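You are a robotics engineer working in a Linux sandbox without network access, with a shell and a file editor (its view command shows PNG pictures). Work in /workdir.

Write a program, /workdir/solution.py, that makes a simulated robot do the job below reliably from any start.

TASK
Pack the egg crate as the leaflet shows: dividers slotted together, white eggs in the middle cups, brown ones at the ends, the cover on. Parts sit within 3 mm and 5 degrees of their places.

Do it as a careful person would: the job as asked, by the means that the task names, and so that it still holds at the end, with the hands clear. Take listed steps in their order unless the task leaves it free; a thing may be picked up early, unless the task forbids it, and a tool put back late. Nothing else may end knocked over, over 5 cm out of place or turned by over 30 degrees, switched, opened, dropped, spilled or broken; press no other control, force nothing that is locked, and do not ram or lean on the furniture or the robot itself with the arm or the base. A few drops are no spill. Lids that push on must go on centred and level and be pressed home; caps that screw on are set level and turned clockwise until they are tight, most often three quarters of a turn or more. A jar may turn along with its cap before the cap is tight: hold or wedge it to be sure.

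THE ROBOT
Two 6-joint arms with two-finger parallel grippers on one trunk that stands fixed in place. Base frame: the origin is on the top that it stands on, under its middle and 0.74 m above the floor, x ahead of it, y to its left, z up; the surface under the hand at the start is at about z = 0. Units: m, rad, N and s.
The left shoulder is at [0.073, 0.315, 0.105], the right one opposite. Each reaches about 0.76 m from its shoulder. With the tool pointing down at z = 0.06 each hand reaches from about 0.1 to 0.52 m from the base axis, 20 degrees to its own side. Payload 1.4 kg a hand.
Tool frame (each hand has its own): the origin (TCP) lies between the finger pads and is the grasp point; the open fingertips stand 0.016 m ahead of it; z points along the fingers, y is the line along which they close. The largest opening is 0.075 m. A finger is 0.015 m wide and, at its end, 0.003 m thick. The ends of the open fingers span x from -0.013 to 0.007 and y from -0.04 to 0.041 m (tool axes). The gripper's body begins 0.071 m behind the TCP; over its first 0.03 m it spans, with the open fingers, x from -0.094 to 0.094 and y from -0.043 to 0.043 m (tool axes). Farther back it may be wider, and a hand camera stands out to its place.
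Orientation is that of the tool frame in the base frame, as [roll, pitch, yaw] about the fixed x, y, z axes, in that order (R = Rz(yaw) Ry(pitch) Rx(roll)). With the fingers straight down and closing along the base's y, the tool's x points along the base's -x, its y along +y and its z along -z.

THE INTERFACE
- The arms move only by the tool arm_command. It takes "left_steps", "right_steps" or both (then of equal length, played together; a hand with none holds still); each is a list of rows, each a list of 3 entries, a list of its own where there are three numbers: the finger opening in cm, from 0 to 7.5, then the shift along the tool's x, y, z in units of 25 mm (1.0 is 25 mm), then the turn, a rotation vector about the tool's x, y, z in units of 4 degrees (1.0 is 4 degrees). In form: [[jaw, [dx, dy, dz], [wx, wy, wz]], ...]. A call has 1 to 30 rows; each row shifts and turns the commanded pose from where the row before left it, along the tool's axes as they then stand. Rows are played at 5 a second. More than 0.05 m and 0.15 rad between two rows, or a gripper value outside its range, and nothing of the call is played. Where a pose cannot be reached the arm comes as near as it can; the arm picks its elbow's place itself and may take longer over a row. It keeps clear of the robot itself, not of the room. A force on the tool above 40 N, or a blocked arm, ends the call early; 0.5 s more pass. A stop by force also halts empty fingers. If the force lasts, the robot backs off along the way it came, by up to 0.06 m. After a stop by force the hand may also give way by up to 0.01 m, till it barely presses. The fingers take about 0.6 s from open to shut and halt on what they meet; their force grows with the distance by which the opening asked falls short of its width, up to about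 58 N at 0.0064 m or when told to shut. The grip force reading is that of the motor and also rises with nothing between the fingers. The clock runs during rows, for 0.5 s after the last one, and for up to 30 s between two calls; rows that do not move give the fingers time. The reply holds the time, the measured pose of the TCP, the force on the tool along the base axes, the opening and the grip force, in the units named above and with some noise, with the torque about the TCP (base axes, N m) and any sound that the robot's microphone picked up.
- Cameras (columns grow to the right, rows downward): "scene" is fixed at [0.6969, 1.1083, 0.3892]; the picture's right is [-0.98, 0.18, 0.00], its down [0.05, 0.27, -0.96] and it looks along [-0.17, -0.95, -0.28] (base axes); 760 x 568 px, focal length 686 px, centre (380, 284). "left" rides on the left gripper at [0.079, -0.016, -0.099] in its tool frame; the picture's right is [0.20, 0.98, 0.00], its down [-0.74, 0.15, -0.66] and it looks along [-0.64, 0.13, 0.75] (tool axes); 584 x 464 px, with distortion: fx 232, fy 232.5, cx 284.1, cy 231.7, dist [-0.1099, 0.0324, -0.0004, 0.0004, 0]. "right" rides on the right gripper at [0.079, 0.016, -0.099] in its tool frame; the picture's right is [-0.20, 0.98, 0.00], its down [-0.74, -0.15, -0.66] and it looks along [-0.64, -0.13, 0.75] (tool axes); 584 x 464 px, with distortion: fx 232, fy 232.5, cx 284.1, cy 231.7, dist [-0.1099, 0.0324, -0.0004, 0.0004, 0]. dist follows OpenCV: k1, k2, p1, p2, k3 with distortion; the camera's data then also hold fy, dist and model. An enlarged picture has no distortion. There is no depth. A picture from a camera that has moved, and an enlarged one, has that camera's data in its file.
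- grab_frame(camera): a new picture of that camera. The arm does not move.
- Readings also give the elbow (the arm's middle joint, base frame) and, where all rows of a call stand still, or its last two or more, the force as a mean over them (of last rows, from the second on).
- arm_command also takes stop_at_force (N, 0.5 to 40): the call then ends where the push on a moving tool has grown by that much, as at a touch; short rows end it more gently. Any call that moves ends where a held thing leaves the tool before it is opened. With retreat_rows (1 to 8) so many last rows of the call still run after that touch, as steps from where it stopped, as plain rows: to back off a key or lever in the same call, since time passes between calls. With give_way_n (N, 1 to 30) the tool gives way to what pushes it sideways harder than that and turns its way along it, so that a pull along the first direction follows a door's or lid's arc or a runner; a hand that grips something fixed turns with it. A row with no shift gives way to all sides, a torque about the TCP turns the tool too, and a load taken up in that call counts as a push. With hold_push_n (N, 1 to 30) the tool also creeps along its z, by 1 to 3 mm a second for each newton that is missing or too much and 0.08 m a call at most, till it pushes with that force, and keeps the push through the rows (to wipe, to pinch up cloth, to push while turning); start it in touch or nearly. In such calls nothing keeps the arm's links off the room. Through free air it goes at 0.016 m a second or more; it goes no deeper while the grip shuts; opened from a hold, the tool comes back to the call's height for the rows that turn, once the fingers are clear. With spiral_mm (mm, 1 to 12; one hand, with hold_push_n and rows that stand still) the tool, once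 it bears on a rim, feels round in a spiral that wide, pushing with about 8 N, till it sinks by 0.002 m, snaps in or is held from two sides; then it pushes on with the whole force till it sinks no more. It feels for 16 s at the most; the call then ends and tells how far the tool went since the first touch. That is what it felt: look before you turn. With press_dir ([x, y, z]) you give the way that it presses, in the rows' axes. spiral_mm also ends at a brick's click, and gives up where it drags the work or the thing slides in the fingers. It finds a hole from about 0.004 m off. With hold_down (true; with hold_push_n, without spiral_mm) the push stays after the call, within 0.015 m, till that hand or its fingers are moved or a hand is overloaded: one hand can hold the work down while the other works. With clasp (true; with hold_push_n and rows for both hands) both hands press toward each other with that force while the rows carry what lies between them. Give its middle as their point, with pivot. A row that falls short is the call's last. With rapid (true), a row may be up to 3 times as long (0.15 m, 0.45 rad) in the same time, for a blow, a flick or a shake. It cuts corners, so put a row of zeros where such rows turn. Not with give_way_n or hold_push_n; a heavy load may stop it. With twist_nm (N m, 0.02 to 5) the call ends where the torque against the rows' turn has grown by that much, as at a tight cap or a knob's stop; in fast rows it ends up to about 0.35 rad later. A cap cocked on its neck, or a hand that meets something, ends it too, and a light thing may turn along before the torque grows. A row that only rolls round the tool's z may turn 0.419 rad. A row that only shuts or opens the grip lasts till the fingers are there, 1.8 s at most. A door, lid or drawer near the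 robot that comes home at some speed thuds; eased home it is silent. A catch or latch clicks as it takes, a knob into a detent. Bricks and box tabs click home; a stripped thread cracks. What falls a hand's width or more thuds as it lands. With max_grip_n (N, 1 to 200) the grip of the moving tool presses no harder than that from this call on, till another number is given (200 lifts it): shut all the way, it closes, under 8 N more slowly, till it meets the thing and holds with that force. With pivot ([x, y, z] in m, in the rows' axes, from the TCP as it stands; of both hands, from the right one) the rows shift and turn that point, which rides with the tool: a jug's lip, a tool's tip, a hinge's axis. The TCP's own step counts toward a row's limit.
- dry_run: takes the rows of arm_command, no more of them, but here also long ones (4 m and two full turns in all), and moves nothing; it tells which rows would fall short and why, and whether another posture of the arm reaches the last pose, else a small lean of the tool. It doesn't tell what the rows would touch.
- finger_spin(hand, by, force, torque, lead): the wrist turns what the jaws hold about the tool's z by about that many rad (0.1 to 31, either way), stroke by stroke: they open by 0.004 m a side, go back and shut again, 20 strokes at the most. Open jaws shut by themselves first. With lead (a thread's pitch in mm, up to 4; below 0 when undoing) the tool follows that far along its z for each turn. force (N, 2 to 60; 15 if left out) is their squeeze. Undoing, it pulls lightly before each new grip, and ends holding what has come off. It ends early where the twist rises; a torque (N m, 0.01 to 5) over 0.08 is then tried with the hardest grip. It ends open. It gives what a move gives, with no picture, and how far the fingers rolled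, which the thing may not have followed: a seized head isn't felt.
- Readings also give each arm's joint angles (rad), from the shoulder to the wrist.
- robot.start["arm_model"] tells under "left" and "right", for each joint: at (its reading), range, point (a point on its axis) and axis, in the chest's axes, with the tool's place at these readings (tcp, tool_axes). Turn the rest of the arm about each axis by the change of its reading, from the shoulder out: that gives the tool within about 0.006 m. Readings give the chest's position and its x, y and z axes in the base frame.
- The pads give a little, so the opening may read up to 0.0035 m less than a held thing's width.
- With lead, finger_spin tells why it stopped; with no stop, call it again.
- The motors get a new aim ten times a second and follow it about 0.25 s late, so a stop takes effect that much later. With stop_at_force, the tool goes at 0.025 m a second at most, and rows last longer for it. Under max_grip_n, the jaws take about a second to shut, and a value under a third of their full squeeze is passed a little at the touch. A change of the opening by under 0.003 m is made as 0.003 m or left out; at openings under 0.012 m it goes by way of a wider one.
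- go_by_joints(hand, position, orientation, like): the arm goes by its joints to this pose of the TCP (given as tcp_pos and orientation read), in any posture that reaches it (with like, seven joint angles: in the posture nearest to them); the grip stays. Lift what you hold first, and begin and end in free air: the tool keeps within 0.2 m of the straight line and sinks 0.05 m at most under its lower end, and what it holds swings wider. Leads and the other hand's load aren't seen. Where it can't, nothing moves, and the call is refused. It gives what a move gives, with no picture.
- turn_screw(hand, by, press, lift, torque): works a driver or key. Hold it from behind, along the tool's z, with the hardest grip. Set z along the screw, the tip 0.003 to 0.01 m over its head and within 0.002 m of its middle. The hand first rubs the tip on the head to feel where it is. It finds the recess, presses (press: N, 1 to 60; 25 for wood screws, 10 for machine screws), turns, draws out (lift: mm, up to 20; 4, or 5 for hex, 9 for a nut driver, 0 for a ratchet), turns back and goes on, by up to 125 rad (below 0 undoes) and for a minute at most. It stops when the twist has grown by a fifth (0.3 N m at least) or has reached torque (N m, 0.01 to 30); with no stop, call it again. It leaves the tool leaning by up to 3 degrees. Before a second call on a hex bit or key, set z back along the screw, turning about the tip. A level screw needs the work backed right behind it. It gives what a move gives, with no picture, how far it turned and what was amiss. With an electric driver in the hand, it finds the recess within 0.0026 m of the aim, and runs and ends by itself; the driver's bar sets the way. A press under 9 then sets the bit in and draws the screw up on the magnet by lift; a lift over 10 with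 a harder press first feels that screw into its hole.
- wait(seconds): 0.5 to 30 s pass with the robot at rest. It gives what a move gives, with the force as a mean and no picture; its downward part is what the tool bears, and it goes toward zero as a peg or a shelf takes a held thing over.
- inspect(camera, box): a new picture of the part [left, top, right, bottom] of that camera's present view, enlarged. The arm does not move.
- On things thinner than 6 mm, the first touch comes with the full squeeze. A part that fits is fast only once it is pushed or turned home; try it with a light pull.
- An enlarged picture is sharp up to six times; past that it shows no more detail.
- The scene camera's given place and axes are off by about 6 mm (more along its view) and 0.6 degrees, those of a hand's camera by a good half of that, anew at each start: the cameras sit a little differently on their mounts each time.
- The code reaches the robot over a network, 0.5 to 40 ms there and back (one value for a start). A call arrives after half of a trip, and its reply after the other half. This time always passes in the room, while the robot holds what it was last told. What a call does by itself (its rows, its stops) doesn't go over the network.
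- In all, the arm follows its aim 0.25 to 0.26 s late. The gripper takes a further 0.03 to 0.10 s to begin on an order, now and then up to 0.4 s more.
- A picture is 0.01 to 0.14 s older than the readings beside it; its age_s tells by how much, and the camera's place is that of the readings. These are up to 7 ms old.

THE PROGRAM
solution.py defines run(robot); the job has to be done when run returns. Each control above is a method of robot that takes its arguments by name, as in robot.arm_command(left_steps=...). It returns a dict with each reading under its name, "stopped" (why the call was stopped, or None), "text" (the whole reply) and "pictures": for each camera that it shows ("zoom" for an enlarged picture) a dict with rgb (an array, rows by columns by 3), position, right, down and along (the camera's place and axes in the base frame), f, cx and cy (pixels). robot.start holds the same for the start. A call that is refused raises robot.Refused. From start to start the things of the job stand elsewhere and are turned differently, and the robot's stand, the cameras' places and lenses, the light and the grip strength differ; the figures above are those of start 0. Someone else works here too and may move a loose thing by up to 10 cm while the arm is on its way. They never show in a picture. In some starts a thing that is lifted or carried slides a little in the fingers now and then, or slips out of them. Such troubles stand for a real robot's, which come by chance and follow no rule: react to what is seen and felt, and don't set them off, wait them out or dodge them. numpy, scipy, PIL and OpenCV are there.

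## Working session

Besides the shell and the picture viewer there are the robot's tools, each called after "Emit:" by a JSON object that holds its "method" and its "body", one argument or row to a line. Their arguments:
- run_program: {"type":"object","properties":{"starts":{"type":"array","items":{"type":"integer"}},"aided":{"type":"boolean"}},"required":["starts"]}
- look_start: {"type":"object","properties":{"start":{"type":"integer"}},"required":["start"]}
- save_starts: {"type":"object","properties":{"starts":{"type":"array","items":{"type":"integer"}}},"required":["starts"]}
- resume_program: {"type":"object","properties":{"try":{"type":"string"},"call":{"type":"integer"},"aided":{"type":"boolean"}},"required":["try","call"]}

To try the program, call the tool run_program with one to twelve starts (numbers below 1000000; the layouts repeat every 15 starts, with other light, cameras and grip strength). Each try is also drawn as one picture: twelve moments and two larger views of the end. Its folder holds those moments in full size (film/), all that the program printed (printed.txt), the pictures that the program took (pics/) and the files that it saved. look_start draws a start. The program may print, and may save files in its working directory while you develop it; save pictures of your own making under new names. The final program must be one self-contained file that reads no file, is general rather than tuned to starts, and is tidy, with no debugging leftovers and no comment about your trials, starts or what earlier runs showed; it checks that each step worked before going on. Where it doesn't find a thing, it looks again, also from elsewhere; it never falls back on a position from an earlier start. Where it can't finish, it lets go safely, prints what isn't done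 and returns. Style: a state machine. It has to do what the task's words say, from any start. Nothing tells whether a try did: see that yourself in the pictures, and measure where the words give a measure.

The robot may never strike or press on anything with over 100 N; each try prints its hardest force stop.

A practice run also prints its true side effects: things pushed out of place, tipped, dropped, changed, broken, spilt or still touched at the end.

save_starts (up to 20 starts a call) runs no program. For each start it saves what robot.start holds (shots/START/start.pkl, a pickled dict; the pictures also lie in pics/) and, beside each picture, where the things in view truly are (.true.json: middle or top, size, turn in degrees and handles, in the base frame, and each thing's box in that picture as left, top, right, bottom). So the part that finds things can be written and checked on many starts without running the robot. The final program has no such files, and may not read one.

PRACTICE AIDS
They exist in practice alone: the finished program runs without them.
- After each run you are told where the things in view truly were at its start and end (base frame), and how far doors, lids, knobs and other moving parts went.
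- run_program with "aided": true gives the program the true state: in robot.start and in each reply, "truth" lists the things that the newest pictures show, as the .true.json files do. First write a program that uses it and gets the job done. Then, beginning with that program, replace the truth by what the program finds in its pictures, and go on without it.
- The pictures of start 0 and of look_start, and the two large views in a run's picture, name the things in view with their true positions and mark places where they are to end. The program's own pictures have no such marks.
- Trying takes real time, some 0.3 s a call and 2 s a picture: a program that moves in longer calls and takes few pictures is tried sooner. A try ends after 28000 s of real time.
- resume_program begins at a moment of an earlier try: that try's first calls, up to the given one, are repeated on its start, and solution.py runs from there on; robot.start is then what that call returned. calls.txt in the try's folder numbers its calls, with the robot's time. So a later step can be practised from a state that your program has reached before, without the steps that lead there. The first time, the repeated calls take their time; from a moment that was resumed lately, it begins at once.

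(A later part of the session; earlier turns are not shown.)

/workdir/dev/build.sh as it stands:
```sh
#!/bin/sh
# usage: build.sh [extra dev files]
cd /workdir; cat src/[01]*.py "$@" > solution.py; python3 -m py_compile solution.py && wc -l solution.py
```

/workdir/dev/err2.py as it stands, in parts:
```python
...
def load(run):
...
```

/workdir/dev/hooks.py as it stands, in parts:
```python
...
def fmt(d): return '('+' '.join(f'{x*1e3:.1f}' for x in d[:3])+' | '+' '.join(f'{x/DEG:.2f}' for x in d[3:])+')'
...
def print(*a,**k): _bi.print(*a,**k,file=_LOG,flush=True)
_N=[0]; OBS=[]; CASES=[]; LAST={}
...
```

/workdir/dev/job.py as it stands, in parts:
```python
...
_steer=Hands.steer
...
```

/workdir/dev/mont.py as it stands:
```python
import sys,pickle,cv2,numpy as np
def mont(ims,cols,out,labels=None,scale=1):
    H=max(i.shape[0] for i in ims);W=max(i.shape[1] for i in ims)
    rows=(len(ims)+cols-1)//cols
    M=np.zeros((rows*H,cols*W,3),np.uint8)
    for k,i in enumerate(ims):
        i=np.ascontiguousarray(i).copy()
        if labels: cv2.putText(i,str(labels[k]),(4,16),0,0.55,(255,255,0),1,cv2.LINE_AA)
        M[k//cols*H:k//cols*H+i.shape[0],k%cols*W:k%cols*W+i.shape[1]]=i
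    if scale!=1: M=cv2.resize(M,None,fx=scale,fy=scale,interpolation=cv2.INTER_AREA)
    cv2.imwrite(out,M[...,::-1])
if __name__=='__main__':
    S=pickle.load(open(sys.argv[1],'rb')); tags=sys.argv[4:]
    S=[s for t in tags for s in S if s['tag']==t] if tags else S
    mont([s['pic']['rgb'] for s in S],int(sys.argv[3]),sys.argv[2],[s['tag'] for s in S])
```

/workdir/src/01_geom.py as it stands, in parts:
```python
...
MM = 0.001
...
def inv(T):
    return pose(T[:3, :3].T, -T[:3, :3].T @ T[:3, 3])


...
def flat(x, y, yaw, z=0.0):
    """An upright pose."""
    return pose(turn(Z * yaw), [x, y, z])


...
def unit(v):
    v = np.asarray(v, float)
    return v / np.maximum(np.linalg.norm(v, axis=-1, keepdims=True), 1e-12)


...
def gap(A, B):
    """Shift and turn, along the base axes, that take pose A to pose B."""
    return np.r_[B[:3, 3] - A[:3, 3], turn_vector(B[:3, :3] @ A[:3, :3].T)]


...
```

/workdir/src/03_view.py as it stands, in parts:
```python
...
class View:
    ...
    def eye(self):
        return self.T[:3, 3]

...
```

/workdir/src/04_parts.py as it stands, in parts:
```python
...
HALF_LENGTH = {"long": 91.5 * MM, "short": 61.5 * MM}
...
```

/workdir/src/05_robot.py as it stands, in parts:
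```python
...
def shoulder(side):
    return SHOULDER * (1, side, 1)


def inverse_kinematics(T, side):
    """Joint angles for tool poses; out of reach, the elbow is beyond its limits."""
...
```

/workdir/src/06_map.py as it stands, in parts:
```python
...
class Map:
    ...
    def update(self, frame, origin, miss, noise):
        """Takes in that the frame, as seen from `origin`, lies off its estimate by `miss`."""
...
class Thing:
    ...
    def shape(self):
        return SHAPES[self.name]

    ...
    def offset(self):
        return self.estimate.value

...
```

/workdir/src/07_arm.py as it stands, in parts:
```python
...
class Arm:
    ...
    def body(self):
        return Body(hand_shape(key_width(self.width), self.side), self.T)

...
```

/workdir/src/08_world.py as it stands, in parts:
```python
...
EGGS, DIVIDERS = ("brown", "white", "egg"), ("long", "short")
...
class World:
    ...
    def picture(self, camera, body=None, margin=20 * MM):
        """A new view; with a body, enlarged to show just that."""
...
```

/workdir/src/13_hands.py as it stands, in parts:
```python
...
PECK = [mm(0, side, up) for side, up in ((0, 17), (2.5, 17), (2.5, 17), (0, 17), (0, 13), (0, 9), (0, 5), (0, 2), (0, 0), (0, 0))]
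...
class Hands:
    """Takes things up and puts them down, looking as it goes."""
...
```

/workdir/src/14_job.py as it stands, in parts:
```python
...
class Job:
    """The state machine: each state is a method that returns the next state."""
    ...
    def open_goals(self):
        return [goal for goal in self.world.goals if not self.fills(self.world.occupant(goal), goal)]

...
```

```bash
cd /workdir; cat src/05_robot.py | head -90; cat src/06_map.py
```

```text
# ---------------------------------------------------------------- the robot's build

SIDES = {"left": 1, "right": -1}
SHOULDER = mm(60, 300, 105)
SHOULDER_OFFSET, UPPER_ARM, FOREARM, WRIST_LINK = mm(20, 264, 252.2, 74)
CRANK = 0.2402
WRIST = mm(-44, 0, -166.3)
# Joints: swing, shoulder, elbow, wrist pitch, wrist bend, roll.
JOINT_LOW = np.array([-2.5, -1.536, 0.17, -1.536, -1.536, -2.059])
JOINT_HIGH = np.array([2.5, 2.059, 2.814, 1.536, 1.536, 2.059])
# With the elbow straighter than this, the hand is slow to come to rest where its readings say.
STRETCHED = 0.45
# With the wrist nearer than this to the swing's axis, the arm can't follow its rows.
LEAST_OUTREACH = 90 * MM
SAG_PER_METRE = np.array([[0, 1.5, 0, 0, 0, 0], [0, 1.5, 2, 0, 0, 0], [0, 1.5, 2, 2.5, 0, 0]]) * DEG
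STAND_TILT = -1.1 * DEG
WIDEST = 75 * MM
TIP = 16 * MM
# Cross-sections of a finger: z, then its span in x and in y from the pad's face.
FINGER_LEVELS = mm((16, -7.1, 5.3, 0, 2.7), (-11.1, -29.3, 6, 0.6, 7.3), (-50.7, -63.1, 6.7, 3.3, 23.6))


def shoulder(side):
    return SHOULDER * (1, side, 1)


def inverse_kinematics(T, side):
    """Joint angles for tool poses; out of reach, the elbow is beyond its limits."""
    x, z = T[..., :3, 0], T[..., :3, 2]
    wrist = T[..., :3, 3] + T[..., :3, :3] @ WRIST - shoulder(side)
    heading = np.arctan2(wrist[..., 1], wrist[..., 0])
    out = np.stack([np.cos(heading), np.sin(heading), 0 * heading], -1)
    bend = np.arcsin(np.clip((z * np.cross(Z, out)).sum(-1), -1, 1))
    pitch = np.arctan2((z * out).sum(-1), z[..., 2]) % (2 * math.pi)
    r = np.hypot(wrist[..., 0], wrist[..., 1]) - SHOULDER_OFFSET - WRIST_LINK * np.sin(pitch)
    h = wrist[..., 2] - WRIST_LINK * np.cos(pitch)
    cosine = (r * r + h * h - UPPER_ARM ** 2 - FOREARM ** 2) / (2 * UPPER_ARM * FOREARM)
    elbow = np.arccos(np.clip(cosine, -1, 1))
    lift = np.arctan2(r, h) - np.arctan2(FOREARM * np.sin(elbow), UPPER_ARM + FOREARM * np.cos(elbow))
    x0 = out * np.cos(pitch)[..., None] - Z * np.sin(pitch)[..., None]
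    roll = np.arctan2((np.cross(x0, x) * z).sum(-1), (x0 * x).sum(-1))
    return np.stack([heading, lift, elbow, pitch - lift - elbow - CRANK, bend, roll], -1)


def forward_kinematics(q, side):
    """Tool poses for joint angles, and the corners of the arm from the shoulder to the wrist."""
    heading, lift, elbow, pitch, bend, roll = np.moveaxis(np.asarray(q)[..., None], -2, 0)
    pitch = pitch + lift + elbow + CRANK
    out = X * np.cos(heading) + Y * np.sin(heading)
    joints = [shoulder(side) + SHOULDER_OFFSET * out]
    links = ((UPPER_ARM, lift), (FOREARM * math.sin(CRANK), lift + elbow + CRANK - math.pi / 2),
             (FOREARM * math.cos(CRANK), lift + elbow + CRANK), (WRIST_LINK, pitch))
    for length, slope in links:
        joints.append(joints[-1] + length * (out * np.sin(slope) + Z * np.cos(slope)))
    z = (out * np.sin(pitch) + Z * np.cos(pitch)) * np.cos(bend) + np.cross(Z, out) * np.sin(bend)
    x0 = out * np.cos(pitch) - Z * np.sin(pitch)
    x = x0 * np.cos(roll) + np.cross(z, x0) * np.sin(roll)
    T = np.zeros(x.shape[:-1] + (4, 4))
    T[..., :3, :3], T[..., 3, 3] = np.stack([x, np.cross(z, x), z], -1), 1
    T[..., :3, 3] = joints[-1] - T[..., :3, :3] @ WRIST
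    return T, np.stack(joints, -2)


def slack(q):
    """How far the joints are from their nearest limit; negative out of reach."""
    return np.minimum(q - JOINT_LOW, JOINT_HIGH - q).min(-1)


def outreach(q):
    """How far the wrist is from the axis about which the arm swings."""
    slopes = np.cumsum(q[..., 1:4], -1) + (0, 0, CRANK)
    return SHOULDER_OFFSET + np.sin(slopes) @ (UPPER_ARM, FOREARM, WRIST_LINK)


def leaned(tools, pivots, side, strained, leans):
    """Tool poses leaned outward about their pivots, by one angle after the other while they are `strained`."""
    axes, result = unit(np.cross(tools[:, :3, 3] - shoulder(side), Z)), tools.copy()
    for lean in leans:
        some = np.flatnonzero(strained(result))
        if not len(some):
            break
        R = turn(axes[some] * lean)
        result[some, :3, :3] = R @ tools[some, :3, :3]
        result[some, :3, 3] = np.einsum("nij,nj->ni", R, (tools[:, :3, 3] - pivots)[some]) + pivots[some]
    return result


def sag(q):


# ---------------------------------------------------------------- the map

class Estimate:
    """A pose, or a row of six angles, that the map keeps up to date."""

    def __init__(self, value, index):
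        self.value, self.index = value, index

    def move(self, step):
        self.value = nudged(self.value, step) if self.value.ndim == 2 else self.value + step


class Map:
    """A Kalman filter over the poses of the scene camera and the things, and the errors of the hands.

    A frame is anything with a pose `T` that follows from its list of `estimates`."""

    def __init__(self):
        self.cov, self.estimates = np.zeros((0, 0)), []

    def add(self, value, doubt):
        self.estimates.append(Estimate(value, slice(len(self.cov), len(self.cov) + 6)))
        self.cov = block_diag(self.cov, doubt)
        return self.estimates[-1]

    def fade(self, estimate, share, doubt):
        """Keeps this share of what is known about an estimate's error and adds new doubt."""
        self.cov[estimate.index] *= share
        self.cov[:, estimate.index] *= share
        self.cov[estimate.index, estimate.index] += doubt

    def jacobian(self, frame, origin):
        """How the frame, as seen from `origin`, moves with each estimate."""
        T, base = frame.T, origin.T
        J = np.zeros((6, len(self.cov)))
        for estimate in {*frame.estimates, *origin.estimates}:
            kept = estimate.value
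            for k, step in enumerate(1e-5 * np.eye(6)):
                estimate.move(step)
                J[:, estimate.index.start + k] = gap(T, base @ inv(origin.T) @ frame.T) / 1e-5
                estimate.value = kept
        return J

    def doubt(self, frame, origin):
        J = self.jacobian(frame, origin)
        return J @ self.cov @ J.T + spread(0.1 * MM, 0.05 * DEG)

    def update(self, frame, origin, miss, noise):
        """Takes in that the frame, as seen from `origin`, lies off its estimate by `miss`."""
        J = self.jacobian(frame, origin)
        gain = np.linalg.solve(J @ self.cov @ J.T + noise, J @ self.cov).T
        self.cov -= gain @ J @ self.cov
        self.cov = (self.cov + self.cov.T) / 2
        step = gain @ miss
        for estimate in self.estimates:
            estimate.move(step[estimate.index])


class Table:
    """The frame of the things that stand by themselves."""
    T, estimates, known = np.eye(4), [], True


def resting(shift, yaw):
    """Doubt about a thing that stands flat."""
    return spread([shift, shift, 0.3 * MM], [0.1 * DEG, 0.1 * DEG, yaw])


class Place:
    """A slot, a cup or another seat on a holder, and the kind of thing that it takes."""

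    def __init__(self, holder, kind, offset):
        self.holder, self.kind, self.offset = holder, kind, offset

    @property
    def T(self):
        return self.holder.T @ self.offset


class Thing:
    """A part of the scene. Its estimate is its pose on its `holder`: the table, another thing or a hand."""

    def __init__(self, chart, name):
        self.chart, self.name, self.holder, self.place, self.found = chart, name, Table, None, False
        self.estimate = chart.add(np.eye(4), np.eye(6))

    @property
    def shape(self):
        return SHAPES[self.name]

    @property
    def known(self):
        return self.found and self.holder.known

    @property
    def offset(self):
        return self.estimate.value

    @property
    def T(self):
        return self.holder.T @ self.offset

    @property
    def estimates(self):
        return [self.estimate, *self.holder.estimates]

    @property
    def at(self):
        return self.T[:3, 3]

    def body(self):
        return Body(self.shape, self.T)

    def put(self, holder, T, doubt, place=None):
        """Starts afresh from pose T on that holder, with the doubt along the holder's axes."""
        self.holder, self.estimate.value, self.place, self.found = holder, T, place, True
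        self.chart.fade(self.estimate, 0, doubt)

    def loosen(self, doubt):
        """Adds doubt given along the base axes."""
        self.chart.fade(self.estimate, 1, turned(doubt, self.holder.T[:3, :3].T))


class SceneCamera:
    """The fixed camera, which sits a little off its given place."""

    def __init__(self, robot, chart):
        self.name, self.whole = "scene", View(robot.start["pictures"]["scene"])
        self.estimates = [chart.add(self.whole.T, turned(spread(mm(6, 6, 9), 0.6 * DEG), self.whole.T))]

    @property
    def T(self):
        return self.estimates[0].value

    def took(self, view):
        view.camera, view.T = self, self.T
        return view
```

```bash
cd /workdir; ls runs/046_start33/pics | sed -n 30,70p | tr '\n' ' '; cat dev/vm.py; python3 - <<'E'
import cv2
a=cv2.imread('/workdir/runs/046_start33/v045.jpg'); b=cv2.imread('/workdir/runs/046_start33/v039.jpg')
print(a.shape,b.shape)
import numpy as np
a=cv2.resize(a,None,fx=1.6,fy=1.6,interpolation=cv2.INTER_CUBIC)
H=max(a.shape[0],b.shape[0]); o=np.zeros((H,a.shape[1]+b.shape[1],3),np.uint8); o[:a.shape[0],:a.shape[1]]=a; o[:b.shape[0],a.shape[1]:]=b
cv2.imwrite('/workdir/v/a.png',o)
E
```

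```text
030_left.png 037_left.json 037_left.png 041_left.json 041_left.png 046_zoom.json 046_zoom.png 047_left.json 047_left.png 050_left.json 050_left.png 062_left.json 062_left.png 066_left.json 066_left.png 070_left.json 070_left.png 078_left.json 078_left.png 082_left.json 082_left.png 085_zoom.json 085_zoom.png 086_left.json 086_left.png 090_left.json 090_left.png 097_left.json 097_left.png 100_left.json 100_left.png 103_left.json 103_left.png 105_left.json 105_left.png 108_left.json 108_left.png 110_left.json 110_left.png 112_left.json 112_left.png import sys,glob,cv2
sys.path.insert(0,'/workdir/dev')
from mont import mont
# vm.py run[_start] cols scale n n n
a=sys.argv[1].split('_'); d=sorted(glob.glob(f'/workdir/runs/{int(a[0]):03d}_start{a[1] if len(a)>1 else "*"}'))[0]; ns=[int(x) for x in sys.argv[4:]]
ims=[cv2.imread(f'{d}/v{n:03d}.jpg')[...,::-1] for n in ns]
ims=[i if i.shape[1]==584 else cv2.resize(i,(584,436),interpolation=cv2.INTER_AREA) for i in ims]
mont(ims,int(sys.argv[2]),'/workdir/v/a.png',ns,float(sys.argv[3]))
(464, 584, 3) (568, 760, 3)
```

View /workdir/v/a.png

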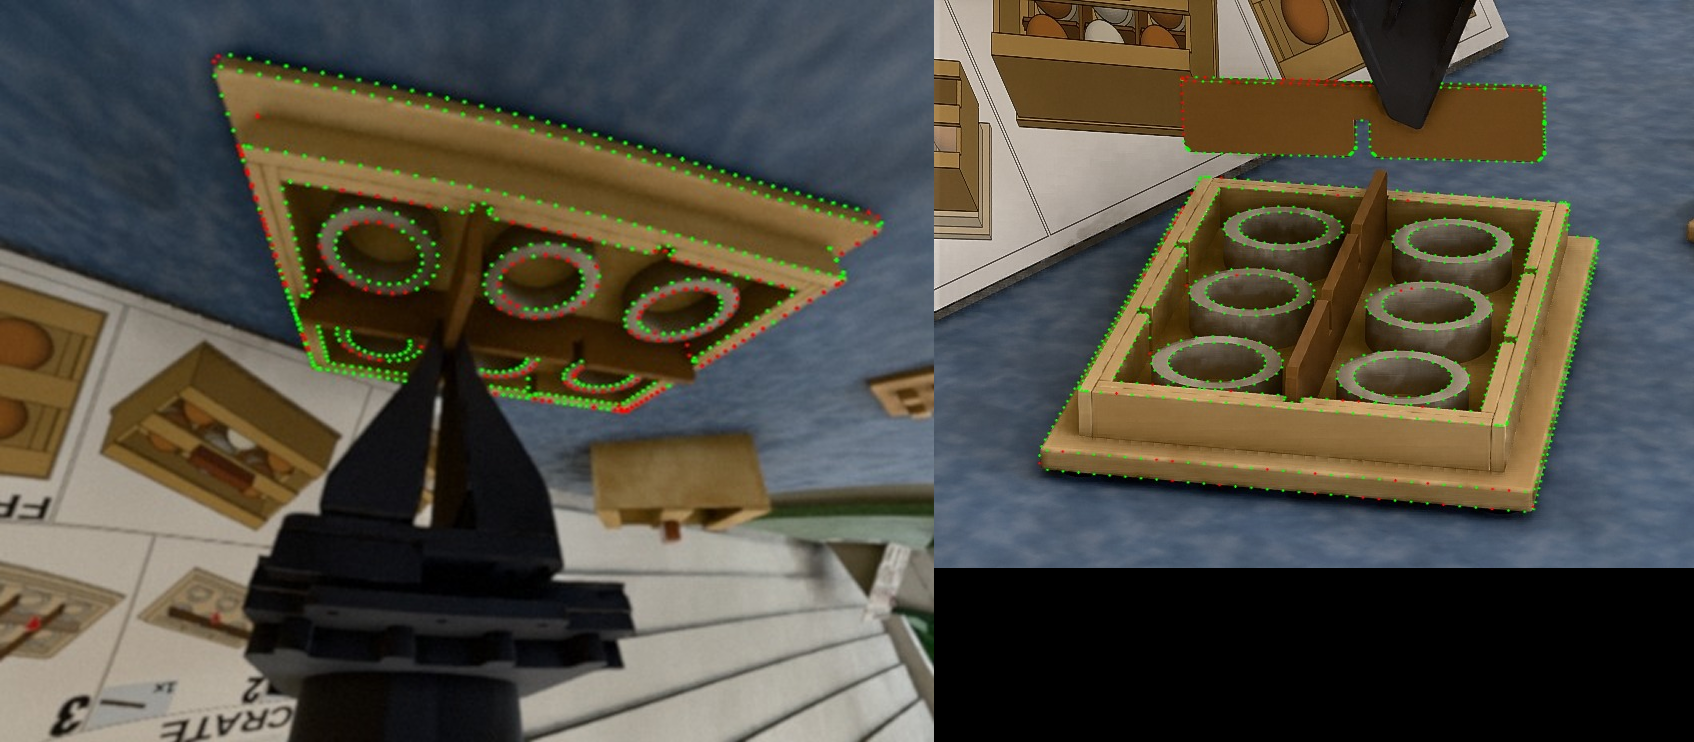

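```bash
cd /workdir; ls runs/046_start33/pics | grep png | tr '\n' ' '; python3 - <<'E'
import cv2,glob,numpy as np
fs=sorted(glob.glob('/workdir/runs/046_start33/pics/*_left.png'))
fs=[f for f in fs if 97<=int(f.split('/')[-1][:3])<=185]
print(len(fs))
ims=[]
for f in fs[:32]:
    a=cv2.imread(f)[100:235,255:345]
    a=np.clip(a.astype(float)*1.7,0,255).astype(np.uint8)
    a=cv2.resize(a,None,fx=2.4,fy=2.4,interpolation=cv2.INTER_CUBIC); cv2.putText(a,f.split('/')[-1][:3],(3,15),0,.5,(255,255,255)); ims.append(a)
while len(ims)%8: ims.append(ims[0]*0)
cv2.imwrite('/workdir/v/a.png',np.vstack([np.hstack(ims[i:i+8]) for i in range(0,len(ims),8)]))
E
```

```text
000_left.png 000_right.png 000_scene.png 001_scene.png 002_zoom.png 003_zoom.png 004_zoom.png 005_zoom.png 006_zoom.png 008_zoom.png 014_left.png 018_left.png 019_zoom.png 025_left.png 030_left.png 037_left.png 041_left.png 046_zoom.png 047_left.png 050_left.png 062_left.png 066_left.png 070_left.png 078_left.png 082_left.png 085_zoom.png 086_left.png 090_left.png 097_left.png 100_left.png 103_left.png 105_left.png 108_left.png 110_left.png 112_left.png 115_left.png 117_left.png 119_left.png 122_left.png 124_left.png 131_left.png 133_zoom.png 134_left.png 138_left.png 143_left.png 146_left.png 148_left.png 150_left.png 153_left.png 155_left.png 157_left.png 160_left.png 162_left.png 164_left.png 166_left.png 169_left.png 175_left.png 179_zoom.png 180_left.png 184_left.png 191_left.png 193_left.png 195_left.png 197_left.png 200_left.png 202_left.png 204_left.png 206_left.png 209_left.png 211_left.png 213_left.png 215_left.png 222_left.png 225_zoom.png 226_left.png 229_left.png 236_left.png 238_left.png 240_left.png 242_left.png 245_left.png 247_left.png 249_left.png 251_left.png 253_left.png 256_left.png 258_left.png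 260_left.png 266_left.png 269_zoom.png 270_left.png 273_left.png 280_left.png 282_left.png 285_left.png 287_left.png 289_left.png 291_left.png 293_left.png 295_left.png 298_left.png 300_left.png 302_left.png 304_left.png 30
```

View /workdir/v/a.png

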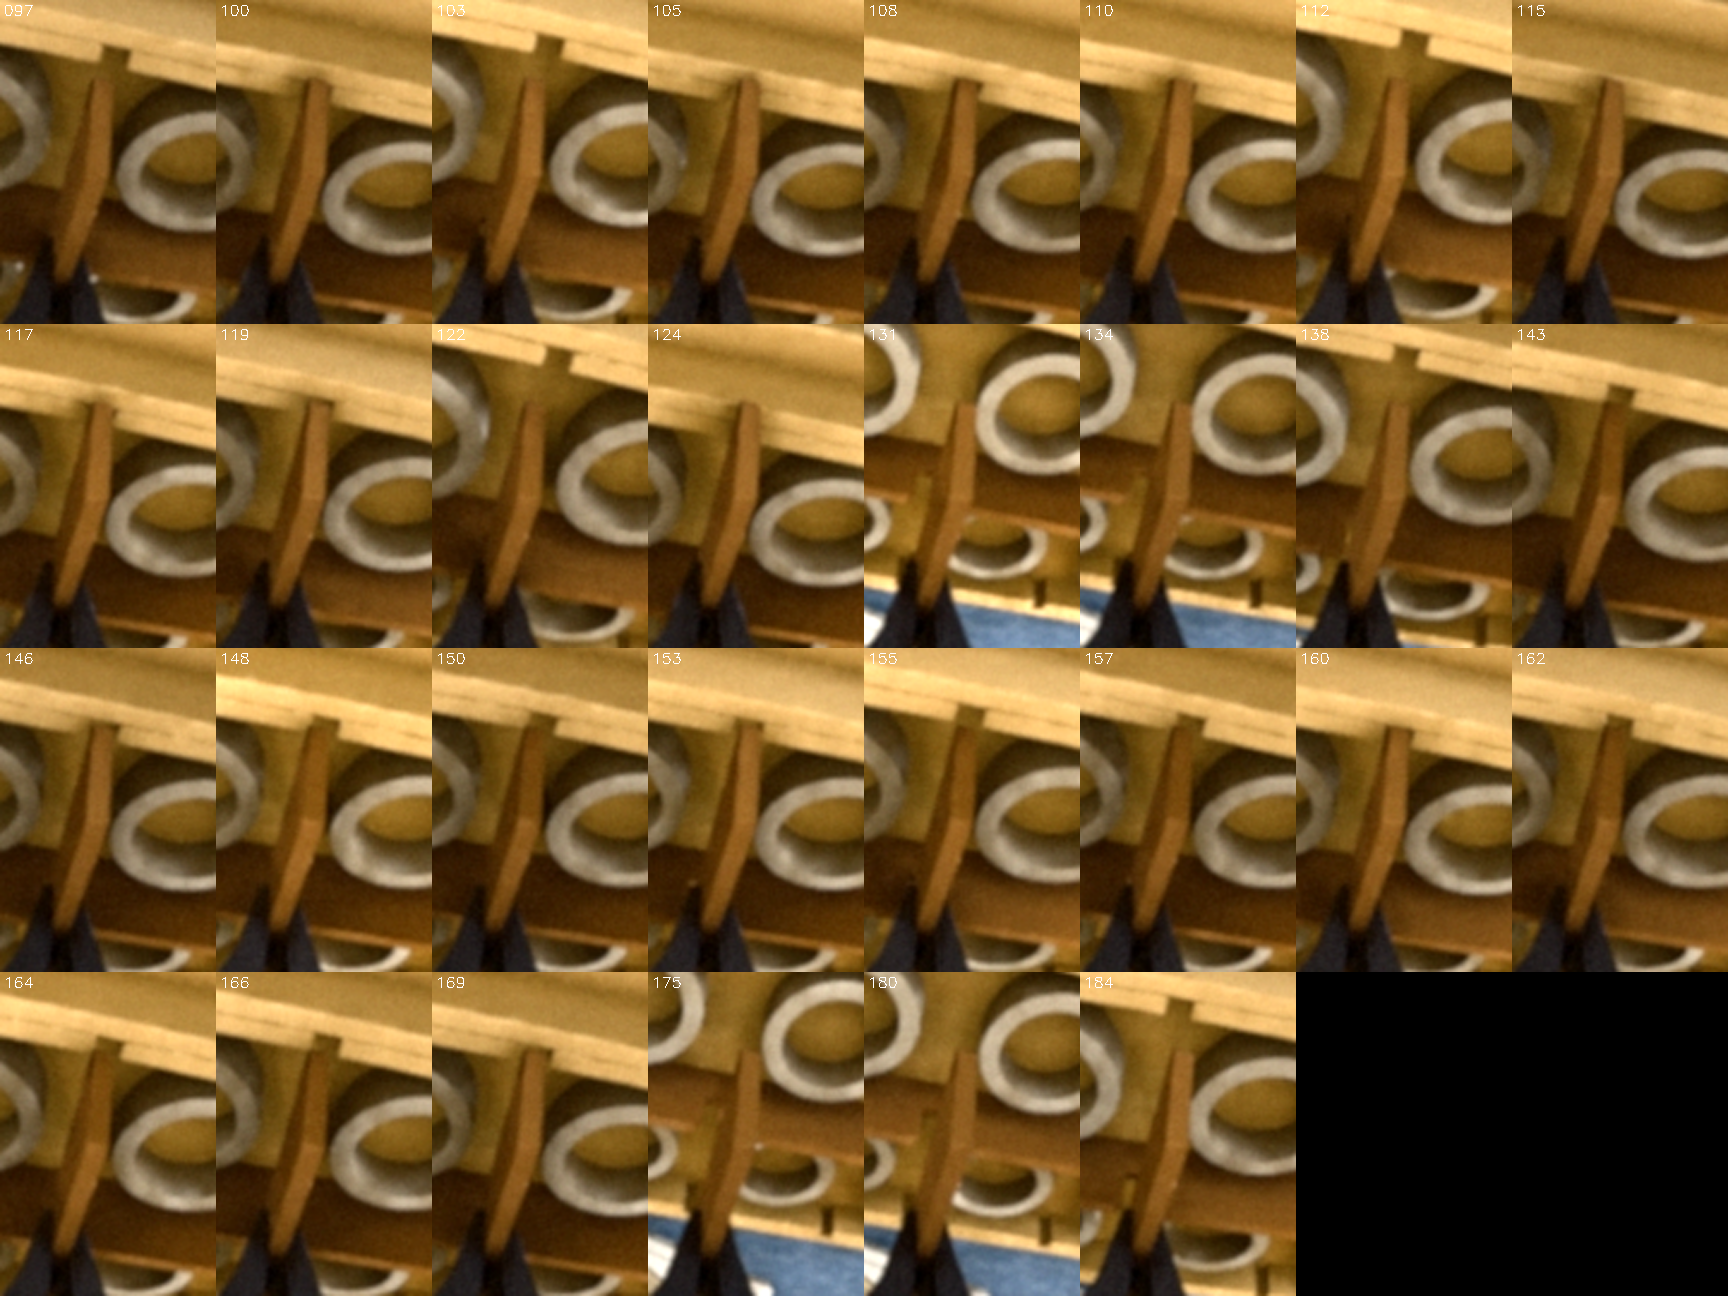

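```bash
cd /workdir; cat > dev/lab.py <<'E'

# ======== peck lab: stop after the dividers, log each push
_choose0=Job.choose
def _choose3(self):
    g=self.open_goals()
    if not (self.arm and self.arm.load) and g and g[0].kind in EGGS: return None
    return _choose0(self)
_choose3.__name__='choose'; Job.choose=_choose3
_peck=Hands.peck; PK={}
def _peck2(self,arm,place,spin):
    PK.update(h=self,arm=arm,place=place,spin=spin)
    T=place.T@spin; out=unit((T[:3,3]-shoulder(arm.side))*(1,1,0))
    print('   PECK',arm.load.name,'radial in seat',T[:3,:3].T@out,'hold x',(inv(arm.load.offset)[0,3]*1e3).round(1),'q',inverse_kinematics(arm.read,arm.side))
    try: return _peck(self,arm,place,spin)
    finally: PK.clear()
Hands.peck=_peck2
ZOOM=[0]
def _steer3(self,arm,miss,drop):
    if PK:
        T=PK['place'].T@PK['spin']; d=gap(np.eye(4),inv(T)@arm.load.T)
        dq=(inverse_kinematics(arm.aim,arm.side)-inverse_kinematics(arm.read,arm.side))*1e3
        stuck=miss[2]==0
        print(f"      steer{'*' if stuck else ' '} {fmt(d)} dq {' '.join(f'{x:.0f}' for x in dq)} F {arm.force[2]} drop {drop*1e3:.1f}"+(' -0.0 | 0.00 0.00' if stuck else ''))
        if stuck and ZOOM[0]:
            v=self.world.picture(self.world.scene,arm.load.body(),8*MM); _N[0]+=1; cv2.imwrite(f'v{_N[0]:03d}.jpg',v.rgb[...,::-1],[1,92]); print('      zoom',_N[0])
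    return _steer(self,arm,miss,drop)
Hands.steer=_steer3
E
sh dev/build.sh dev/hooks.py dev/lab.py dev/job.py
```

```text
2601 solution.py
```

Emit:
{"method": "run_program", "body": {
  "starts": [33],
  "aided": true
}}

```text
start 33: the program ran to its end; ended at 51 s after 42 calls; force stops 0; side effects: ec long is still touched; picture: runs/047_start33/film.png
truly, at the start (base frame, m): egg crate middle [0.463, 0.164, 0.014], turned 70.0 degrees; long divider middle [0.583, 0.435, 0.019], turned -135.0 degrees; short divider middle [0.52, 0.499, 0.019], turned -135.0 degrees; short divider middle [0.552, 0.467, 0.019], turned -135.0 degrees; brown hen egg middle [0.211, 0.015, 0.038], turned -135.0 degrees; white hen egg middle [0.267, 0.07, 0.038], turned -135.0 degrees; brown hen egg middle [0.033, -0.156, 0.022], turned -47.0 degrees; brown hen egg middle [0.211, 0.125, 0.038], turned -135.0 degrees; white hen egg middle [0.101, 0.015, 0.038], turned -135.0 degrees; brown hen egg middle [0.156, 0.07, 0.038], turned -135.0 degrees; crate cover middle [0.803, 0.331, 0.047], turned 13.0 degrees; leaflet middle [0.544, -0.077, 0.133], turned -135.0 degrees
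truly, at the end (base frame, m): egg crate middle [0.463, 0.164, 0.014], turned 70.0 degrees; long divider middle [0.461, 0.164, 0.043], turned -110.0 degrees; short divider middle [0.52, 0.499, 0.019], turned -135.0 degrees; short divider middle [0.552, 0.467, 0.019], turned -135.0 degrees; brown hen egg middle [0.211, 0.015, 0.038], turned -135.0 degrees; white hen egg middle [0.267, 0.07, 0.038], turned -135.0 degrees; brown hen egg middle [0.033, -0.156, 0.022], turned -47.0 degrees; brown hen egg middle [0.211, 0.125, 0.038], turned -135.0 degrees; white hen egg middle [0.101, 0.015, 0.038], turned -135.0 degrees; brown hen egg middle [0.156, 0.07, 0.038], turned -135.0 degrees; crate cover middle [0.803, 0.331, 0.047], turned 13.0 degrees; leaflet middle [0.544, -0.077, 0.133], turned -135.0 degrees
    a = moveaxis(a, axisa, -1)
    source = normalize_axis_tuple(source, a.ndim, 'source')
    axis = tuple(normalize_axis_index(ax, ndim, argname) for ax in axis)
                ^^^^^^^^^^^^^^^^^^^^^^^^^^^^^^^^^^^^^^^^^^^^^^^^^^^^^^^^
RecursionError: maximum recursion depth exceeded

setbacks 0 reseats 0 open ['long', 'short', 'short', 'brown', 'brown', 'white', 'white', 'brown', 'brown', 'cover'] calls 42 cpu 16
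```

```bash
cd /workdir; grep -n -m12 -A1 'File "' runs/047_start33/log.txt | cut -c1-150; grep -c . solution.py; grep -n "_steer" solution.py; tail -5 dev/hooks.py; head -3 dev/job.py
```

```text
1059:  File "solution.py", line 2597, in _body
1060-    try: job.run()
--
1062:  File "solution.py", line 2246, in run
1063-    state = state()
1064:  File "solution.py", line 2555, in g
1065-    st=set(self.survey.strays); r=f(self)
--
1067:  File "solution.py", line 2352, in put
1068-    self.hands.put(self.plan, *seat)
--
1070:  File "solution.py", line 2132, in put
1071-    if not (self.peck(arm, place, spin) if place.kind in ENTRY else self.set_down(arm, place.T @ spin, leeway)):
--
1073:  File "solution.py", line 2535, in _peck2
1074-    try: return _peck(self,arm,place,spin)
--
1076:  File "solution.py", line 2189, in peck
1077-    aim = self.steer(arm, miss, load.at[2] - seat[2, 3] - lowest + push + lag)
1078:  File "solution.py", line 2573, in _steer2
1079-    return _steer(self,arm,miss,drop)
1080:  File "solution.py", line 2547, in _steer3
1081-    return _steer(self,arm,miss,drop)
1082:  File "solution.py", line 2547, in _steer3
1083-    return _steer(self,arm,miss,drop)
1084:  File "solution.py", line 2547, in _steer3
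1085-    return _steer(self,arm,miss,drop)
--
1087:  File "solution.py", line 2541, in _steer3
1088-    T=PK['place'].T@PK['spin']; d=gap(np.eye(4),inv(T)@arm.load.T)
2171
2539:def _steer3(self,arm,miss,drop):
2547:    return _steer(self,arm,miss,drop)
2548:Hands.steer=_steer3
2570:_steer=Hands.steer
2571:def _steer2(self,arm,miss,drop):
2573:    return _steer(self,arm,miss,drop)
2574:Hands.steer=_steer2
    key={'long':'long div','short':'short div','crate':'egg crate','egg':'hen'}.get(thing.name,thing.name)
    c=[x for x in _truth() if key in x['name']]
    if not c: return ''
    x=min(c,key=lambda x:np.linalg.norm(mid-x['centre']))
    return f"TRUE d{(mid-x['centre'])*1e3} tilt {x.get('tilt')} (est {angle(thing.T[:3,2],Z)/DEG:.1f})"

def _wrap(name):
    f=getattr(Job,name)
```

```bash
cd /workdir; sh dev/build.sh dev/hooks.py dev/job.py dev/lab.py
```

```text
2601 solution.py
```

Emit:
{"method": "run_program", "body": {
  "starts": [33],
  "aided": true
}}

```text
start 33: the program ran to its end; ended at 317 s after 249 calls; force stops 0; side effects: none; picture: runs/048_start33/film.png
truly, at the start (base frame, m): egg crate middle [0.463, 0.164, 0.014], turned 70.0 degrees; long divider middle [0.583, 0.435, 0.019], turned -135.0 degrees; short divider middle [0.52, 0.499, 0.019], turned -135.0 degrees; short divider middle [0.552, 0.467, 0.019], turned -135.0 degrees; brown hen egg middle [0.211, 0.015, 0.038], turned -135.0 degrees; white hen egg middle [0.267, 0.07, 0.038], turned -135.0 degrees; brown hen egg middle [0.033, -0.156, 0.022], turned -47.0 degrees; brown hen egg middle [0.211, 0.125, 0.038], turned -135.0 degrees; white hen egg middle [0.101, 0.015, 0.038], turned -135.0 degrees; brown hen egg middle [0.156, 0.07, 0.038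], turned -135.0 degrees; crate cover middle [0.803, 0.331, 0.047], turned 13.0 degrees; leaflet middle [0.544, -0.077, 0.133], turned -135.0 degrees
truly, at the end (base frame, m): egg crate middle [0.461, 0.164, 0.014], turned 69.0 degrees; long divider middle [0.462, 0.164, 0.024], turned -111.0 degrees; short divider middle [0.472, 0.192, 0.024], turned 159.0 degrees; short divider middle [0.451, 0.136, 0.024], turned 159.0 degrees; brown hen egg middle [0.211, 0.015, 0.038], turned -135.0 degrees; white hen egg middle [0.267, 0.07, 0.038], turned -135.0 degrees; brown hen egg middle [0.033, -0.156, 0.022], turned -47.0 degrees; brown hen egg middle [0.211, 0.125, 0.038], turned -135.0 degrees; white hen egg middle [0.101, 0.015, 0.038], turned -135.0 degrees; brown hen egg middle [0.156, 0.07, 0.038], turned -135.0 degrees; crate cover middle [0.803, 0.331, 0.047], turned 13.0 degrees; leaflet middle [0.544, -0.077, 0.133], turned -135.0 degrees
setbacks 2 reseats 0 open ['brown', 'brown', 'white', 'white', 'brown', 'brown', 'cover'] calls 249 cpu 49
```

```bash
cd /workdir; grep -E "PECK|steer|HELD|Setback|PLAN" runs/048_start33/log.txt | sed 's/^ *//; s/ -0.0 | 0.00 0.00$//; s/steer//' | cut -c1-140
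```

```text
PLAN left long at [589.9  436.47   5.9 ] BY_EDGE cost 2.50 tilt 25 -> long [469.28 165.47  10.78]
HELD long est-true [ 0.32 -0.12  1.32] yaw 0.2 tilt 1/0.8
HELD long est-true [ 1.68 -0.29  0.18] yaw 0.0 tilt 1/1.1
HELD long est-true [ 0.37  0.09 -0.1 ] yaw 0.0 tilt 0/0.2
PECK long radial in seat [-0.03  1.    0.  ] hold x 22.7 q [-0.44  0.66  0.94  1.36  0.43 -1.65]
  (-0.1 -1.1 22.9 | -0.08 0.22 0.03) dq 2 14 -16 7 -0 3 F 0.2 drop 4.5
  (-0.5 -0.6 20.3 | -0.24 0.26 0.03) dq 2 9 -8 0 -2 3 F 0.2 drop 4.8
  (-0.1 0.4 18.3 | -0.13 0.26 -0.02) dq 3 6 1 -6 -5 4 F 0.1 drop 4.8
  (0.3 0.9 15.8 | 0.12 0.14 -0.03) dq 4 7 -2 -1 -5 5 F 2.3 drop 4.8
* (0.7 0.3 16.0 | 0.20 0.07 0.07) dq 4 13 -2 -4 -5 8 F 4.5 drop 5.0
* (1.2 -0.9 15.6 | -0.06 -0.17 -0.43) dq 3 15 -7 -1 -1 -2 F 2.1 drop 4.7
* (1.0 0.7 16.3 | -0.33 0.05 -0.20) dq 5 6 13 -16 -4 0 F 1.8 drop 5.5
* (0.5 -1.5 15.6 | -0.81 -0.13 -0.21) dq 5 4 11 -19 -1 -3 F 2.7 drop 4.9
* (0.3 1.2 16.3 | -0.29 -0.05 -0.16) dq 4 9 7 -11 -3 -3 F 2.2 drop 5.6
* (-0.4 -0.1 16.1 | -0.67 0.09 -0.16) dq 5 2 17 -22 -5 -4 F 1.7 drop 5.4
* (-0.6 -0.8 15.7 | -0.82 -0.06 0.10) dq 3 3 14 -20 -2 -6 F 3.5 drop 5.0
  (-0.2 -0.6 12.2 | -0.88 -0.00 0.17) dq 1 3 0 -8 -3 -5 F 0.0 drop 4.8
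  (-0.2 0.3 7.8 | -0.73 -0.01 0.21) dq -0 -6 10 -14 -3 -4 F -0.1 drop 7.8
  (0.7 -0.2 0.6 | 0.00 -0.03 0.04) dq 1 4 -5 -2 -3 -4 F 0.1 drop 7.8
PLAN left short at [557.03 468.08   5.89] BY_EDGE cost 1.79 tilt 20 -> short [458.27 138.01  10.77]
HELD short est-true [-0.06 -0.64  1.8 ] yaw 0.7 tilt 1/0.4
HELD short est-true [ 0.45 -0.99  0.01] yaw -0.0 tilt 0/0.3
HELD short est-true [ 0.43 -0.34  0.61] yaw 0.7 tilt 1/0.4
PECK short radial in seat [-1.    0.04 -0.  ] hold x 20.1 q [-0.39  0.4   1.33  0.84 -0.01 -0.02]
  (-0.3 1.6 29.6 | 0.42 0.01 -0.31) dq -3 11 -0 -8 2 -2 F 0.7 drop 7.5
  (-0.1 1.5 27.1 | 0.33 0.07 -0.29) dq -2 13 1 -10 4 -3 F -0.2 drop 9.9
  (0.7 1.4 22.1 | 0.06 0.08 -0.31) dq 0 17 -5 -8 3 -4 F -0.1 drop 7.6
  (-0.2 0.1 16.8 | 0.23 -0.15 0.15) dq -2 10 -5 -4 5 -0 F -0.9 drop 7.6
* (-1.3 1.0 16.4 | 0.15 0.24 0.01) dq 1 14 8 -16 4 2 F 2.5 drop 7.7
* (-1.3 0.3 16.1 | -0.01 0.46 -0.00) dq 2 15 8 -14 1 1 F 3.7 drop 7.9
* (0.3 0.6 16.4 | 0.01 0.27 0.05) dq 3 14 11 -20 1 3 F 3.7 drop 8.1
* (0.4 0.6 16.4 | 0.03 0.28 0.06) dq 4 16 9 -20 0 5 F 3.8 drop 8.1
* (0.8 0.5 16.7 | 0.02 0.44 0.04) dq 4 21 3 -16 -1 6 F 3.9 drop 8.4
* (-1.3 0.2 16.0 | 0.01 0.63 0.03) dq 3 19 3 -10 -1 6 F 1.8 drop 7.8
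* (-1.3 0.3 15.9 | -0.05 0.64 -0.05) dq 4 17 6 -12 -0 2 F 2.7 drop 7.9
* (-1.0 0.2 15.8 | -0.00 0.82 0.16) dq 4 15 7 -9 -0 4 F 1.9 drop 7.8
* (4.0 -0.2 16.2 | -0.04 -0.02 0.36) dq 3 16 11 -28 -1 4 F 4.6 drop 8.1
* (-1.2 0.1 15.4 | -0.03 0.40 0.44) dq 4 19 1 -13 -2 7 F 2.7 drop 7.7
* (0.7 0.1 15.0 | -0.07 0.06 0.41) dq 4 18 4 -21 -1 3 F 4.2 drop 7.7
* (-0.1 0.3 15.4 | -0.06 0.35 0.43) dq 4 18 6 -17 -2 8 F 4.0 drop 8.0
Setback: the short one doesn't go in.
HELD short est-true [-0.78  0.55  0.93] yaw 0.2 tilt 2/0.5
HELD short est-true [-0.51  0.85 -0.12] yaw 1.1 tilt 2/2.0
HELD short est-true [0.4  1.02 0.15] yaw 0.9 tilt 0/0.2
PECK short radial in seat [-1.    0.03 -0.  ] hold x 20.3 q [-0.39  0.37  1.38  0.81 -0.01 -0.  ]
  (0.9 0.6 31.2 | 0.14 -0.02 -0.12) dq 4 5 0 -13 -2 3 F 0.6 drop 7.5
  (-0.2 0.8 27.5 | 0.18 0.39 -0.15) dq 5 11 -1 -10 0 3 F 0.7 drop 9.1
  (0.2 0.6 23.8 | 0.19 0.51 -0.16) dq 4 19 -6 -8 2 2 F 0.0 drop 10.7
  (0.5 0.1 17.6 | -0.09 0.01 -0.04) dq 6 16 -4 -11 -1 2 F 0.7 drop 7.7
  (-0.5 0.1 15.9 | -0.09 0.12 -0.04) dq 6 17 1 -14 -2 2 F 0.8 drop 7.7
* (-1.9 0.3 15.8 | -0.02 0.62 0.01) dq 8 20 -1 -8 -3 3 F 1.8 drop 7.9
* (-1.0 0.7 15.8 | -0.23 0.61 0.03) dq 9 18 5 -13 -7 6 F 1.3 drop 8.0
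* (2.6 0.8 14.9 | -0.19 -0.01 0.09) dq 10 18 5 -24 -7 9 F 3.2 drop 7.6
* (-1.3 1.0 16.0 | -0.12 0.48 -0.04) dq 10 19 8 -19 -5 8 F 3.9 drop 8.7
* (-3.0 1.0 15.3 | -0.12 1.07 -0.04) dq 11 17 4 -3 -6 10 F 3.7 drop 8.0
* (2.5 0.2 14.8 | -0.11 -0.07 -0.02) dq 11 13 15 -30 -6 11 F 3.3 drop 7.8
* (-0.2 -0.2 16.1 | -0.08 0.42 -0.06) dq 10 19 9 -21 -4 6 F 3.2 drop 9.1
* (2.9 -0.3 15.6 | -0.08 -0.03 0.04) dq 9 18 9 -29 -3 6 F 4.8 drop 8.5
* (-0.0 -0.1 16.1 | -0.08 0.36 0.02) dq 9 18 10 -23 -3 4 F 3.8 drop 9.0
* (-3.2 0.2 15.5 | 0.00 0.96 0.12) dq 10 21 3 -7 -2 4 F 2.0 drop 8.4
* (2.4 0.1 14.8 | 0.17 0.05 0.63) dq 9 18 8 -27 1 5 F 4.8 drop 7.8
* (-0.4 0.8 16.0 | 0.16 0.40 0.52) dq 10 16 12 -22 -2 12 F 5.4 drop 9.0
Setback: the short one doesn't go in.
HELD short est-true [ 0.11  0.47 -0.36] yaw 1.0 tilt 1/0.4
HELD short est-true [2.42 1.44 0.11] yaw 1.2 tilt 0/0.8
HELD short est-true [0.18 1.21 0.92] yaw 1.0 tilt 1/0.3
PECK short radial in seat [-1.    0.03  0.  ] hold x 19.8 q [-0.4   0.38  1.36  0.82  0.01 -0.01]
  (0.2 0.5 28.9 | 0.00 -0.28 -0.03) dq 10 8 -14 3 -3 11 F 0.3 drop 7.5
  (-1.0 -0.1 25.8 | -0.04 0.10 0.00) dq 10 11 1 -12 -4 10 F 1.2 drop 9.5
  (-0.8 -0.2 20.0 | 0.02 0.22 -0.02) dq 9 13 -4 -6 -3 10 F -0.6 drop 6.7
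  (-0.8 0.6 16.9 | 0.03 0.44 -0.02) dq 11 17 -11 3 -4 11 F 0.2 drop 6.7
* (-1.8 0.4 16.4 | 0.08 0.74 -0.02) dq 9 21 -8 4 -2 11 F 0.9 drop 6.9
* (3.1 1.0 15.4 | 0.02 -0.10 -0.07) dq 12 20 -3 -16 -3 12 F 3.8 drop 6.5
* (-3.7 1.1 16.4 | 0.02 0.88 -0.24) dq 12 20 -3 1 -3 10 F 1.8 drop 7.4
* (3.2 0.7 15.5 | -0.03 -0.17 -0.25) dq 13 18 4 -22 -2 8 F 3.2 drop 6.7
* (-1.0 -0.5 17.1 | -0.04 0.09 0.04) dq 11 15 12 -22 -3 9 F 4.8 drop 8.3
* (-1.0 -0.5 17.1 | 0.01 0.05 0.17) dq 10 13 14 -25 -3 10 F 6.0 drop 8.3
* (-1.0 -0.3 17.2 | -0.00 0.05 0.17) dq 11 11 18 -26 -2 10 F 4.5 drop 8.4
* (-0.9 -0.3 16.8 | 0.06 0.38 0.20) dq 9 12 15 -18 -2 11 F 3.7 drop 8.0
* (2.8 -0.3 15.9 | 0.08 -0.05 0.26) dq 9 13 11 -23 -2 11 F 3.9 drop 7.1
* (-4.8 0.0 16.3 | 0.08 0.86 0.21) dq 8 12 11 -5 -3 11 F 2.6 drop 7.6
* (3.1 -0.3 15.5 | 0.00 -0.38 0.17) dq 9 8 18 -31 -1 4 F 3.9 drop 7.1
* (-2.4 -0.1 16.4 | 0.07 0.79 0.15) dq 8 12 12 -7 -1 4 F 2.5 drop 7.9
  (1.4 -0.5 10.7 | -0.18 0.29 0.74) dq 10 5 1 0 -6 8 F 0.6 drop 9.7
  (1.8 -1.0 4.6 | -0.18 0.46 0.74) dq 10 15 -9 6 -8 8 F 0.7 drop 9.7
  (1.4 -0.6 0.8 | -0.08 0.23 0.70) dq 10 18 -3 -3 -8 8 F 0.7 drop 9.7
PLAN left short at [524.89 499.33   5.88] BY_EDGE cost 1.74 tilt 15 -> short [477.18 193.12  10.72]
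HELD short est-true [ 0.09 -0.3  -0.7 ] yaw -0.1 tilt 0/0.4
HELD short est-true [ 0.02  0.02 -0.19] yaw -0.1 tilt 0/0.2
HELD short est-true [-0.28  0.35  0.06] yaw -0.3 tilt 0/0.4
PECK short radial in seat [-0.99 -0.11  0.  ] hold x 18.2 q [-0.25  0.47  1.2   0.98 -0.05  0.13]
  (0.6 1.5 32.1 | -0.06 0.39 -0.30) dq 6 5 -8 4 -5 9 F 0.1 drop 7.5
  (0.7 1.2 26.8 | -0.09 0.48 -0.32) dq 7 13 -12 5 -5 7 F 0.0 drop 8.0
  (0.7 1.0 21.1 | -0.10 0.19 -0.31) dq 8 14 -12 3 -5 6 F 0.8 drop 5.2
  (-0.6 0.4 17.8 | -0.09 0.20 -0.20) dq 8 12 -11 6 -6 5 F -0.4 drop 5.2
  (-0.5 0.9 15.8 | -0.15 -0.03 -0.30) dq 11 10 -3 -3 -8 4 F 2.3 drop 5.2
* (-0.8 1.2 15.8 | -0.11 0.05 -0.29) dq 10 11 3 -7 -8 4 F 2.5 drop 5.4
* (-1.2 1.0 15.9 | -0.02 0.14 -0.01) dq 11 10 7 -9 -7 7 F 4.0 drop 5.6
* (-0.3 0.6 16.0 | -0.08 0.17 -0.01) dq 12 11 6 -9 -8 8 F 2.9 drop 5.7
* (2.1 0.9 15.4 | 0.02 -0.30 -0.03) dq 12 11 5 -15 -8 9 F 4.1 drop 5.4
  (-0.0 0.2 13.7 | -0.05 -0.03 -0.04) dq 12 11 -3 -4 -9 10 F 0.5 drop 5.2
  (0.5 -0.2 9.6 | -0.05 -0.32 0.02) dq 12 5 -3 -2 -10 11 F -0.2 drop 8.2
  (-0.7 -0.6 3.0 | 0.23 0.08 -0.00) dq 9 5 -2 1 -4 9 F 0.8 drop 8.2
  (0.2 -0.5 -0.2 | 0.29 0.20 -0.02) dq 7 12 1 -7 -1 9 F 4.9 drop 8.2
```

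```bash
cd /workdir; python3 - <<'E'
exec(open('/workdir/dev/ed.py').read())
s=open('dev/lab.py').read()
s=s.replace("""T=PK['place'].T@PK['spin']; d=gap(np.eye(4),inv(T)@arm.load.T)""","""T=PK['place'].T@PK['spin']; k=flat(0,0,math.pi*(arm.load.offset[0,0]<0)); d=gap(np.eye(4),inv(T@k)@arm.load.T@k); L=HALF_LENGTH.get(arm.load.name,0.1)""")
s=s.replace("""{fmt(d)} dq""","""{fmt(d)} ends {(d[1]+L*d[5])*1e3:.1f} {(d[1]-L*d[5])*1e3:.1f} dq""")
s=s.replace("""T=place.T@spin; out""","""T=place.T@spin@flat(0,0,math.pi*(arm.load.offset[0,0]<0)); out""")
open('dev/lab.py','w').write(s)
E
cat dev/ed.py; grep -n "DRAWS" src/*.py; grep -n "^def " src/01_geom.py
```

```text
import glob
def sub(key,a,b,n=1):
    path=glob.glob(f'/workdir/src/{key}*')[0] if key[0].isdigit() else '/workdir/dev/'+key
    s=open(path).read(); assert s.count(a)>=1,(path,a[:80]); open(path,'w').write(s.replace(a,b) if n==0 else s.replace(a,b,n))
def cut(key,a,b,new):
    """replace from the start of a up to (not including) b"""
    path=glob.glob(f'/workdir/src/{key}*')[0] if key[0].isdigit() else '/workdir/dev/'+key
    s=open(path).read(); i=s.index(a); j=len(s) if b is None else s.index(b,i); open(path,'w').write(s[:i]+new+s[j:])
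src/03_view.py:5:DRAWS = np.random.default_rng(0).normal(size=(1500, 6))
src/03_view.py:214:    moves = DRAWS[:24] @ np.linalg.cholesky(doubt).T
src/03_view.py:225:        count = len(DRAWS) // len(starts) * len(starts)
src/03_view.py:226:        draws = np.repeat(starts, count // len(starts), 0) + DRAWS[:count] * width
src/07_arm.py:253:        routes += [[start, *a, *b, goal] for a, b in zip(*(usable(q + DRAWS[k::8] * 0.35 - (0, 0.3, 0, 0, 0, 0))
src/10_survey.py:166:        spots = point + np.cross(unit(point - view.eye), DRAWS[:40, :3]) * 5 * MM + Z * 6 * MM
src/10_survey.py:207:                discs = points[:, None] + np.cross(unit(points - view.eye)[:, None], unit(DRAWS[:50, :3])) * 19 * MM
src/13_hands.py:198:                aside = flat(*DRAWS[blocks, :3] * DITHER[load.name] * np.clip((blocks - 2) / 6, 0, 1))
19:def pose(R=None, p=None):
28:def turn(vector):
32:def turn_vector(R):
36:def inv(T):
40:def apply(T, points):
44:def flat(x, y, yaw, z=0.0):
49:def yaw_of(T):
53:def shifted(T, d):
57:def unit(v):
62:def angle(a, b):
66:def swing(a, b):
72:def gap(A, B):
77:def nudged(T, d):
81:def between(A, B, share):
85:def down(yaw, tilt=0.0, lean=0.0):
```

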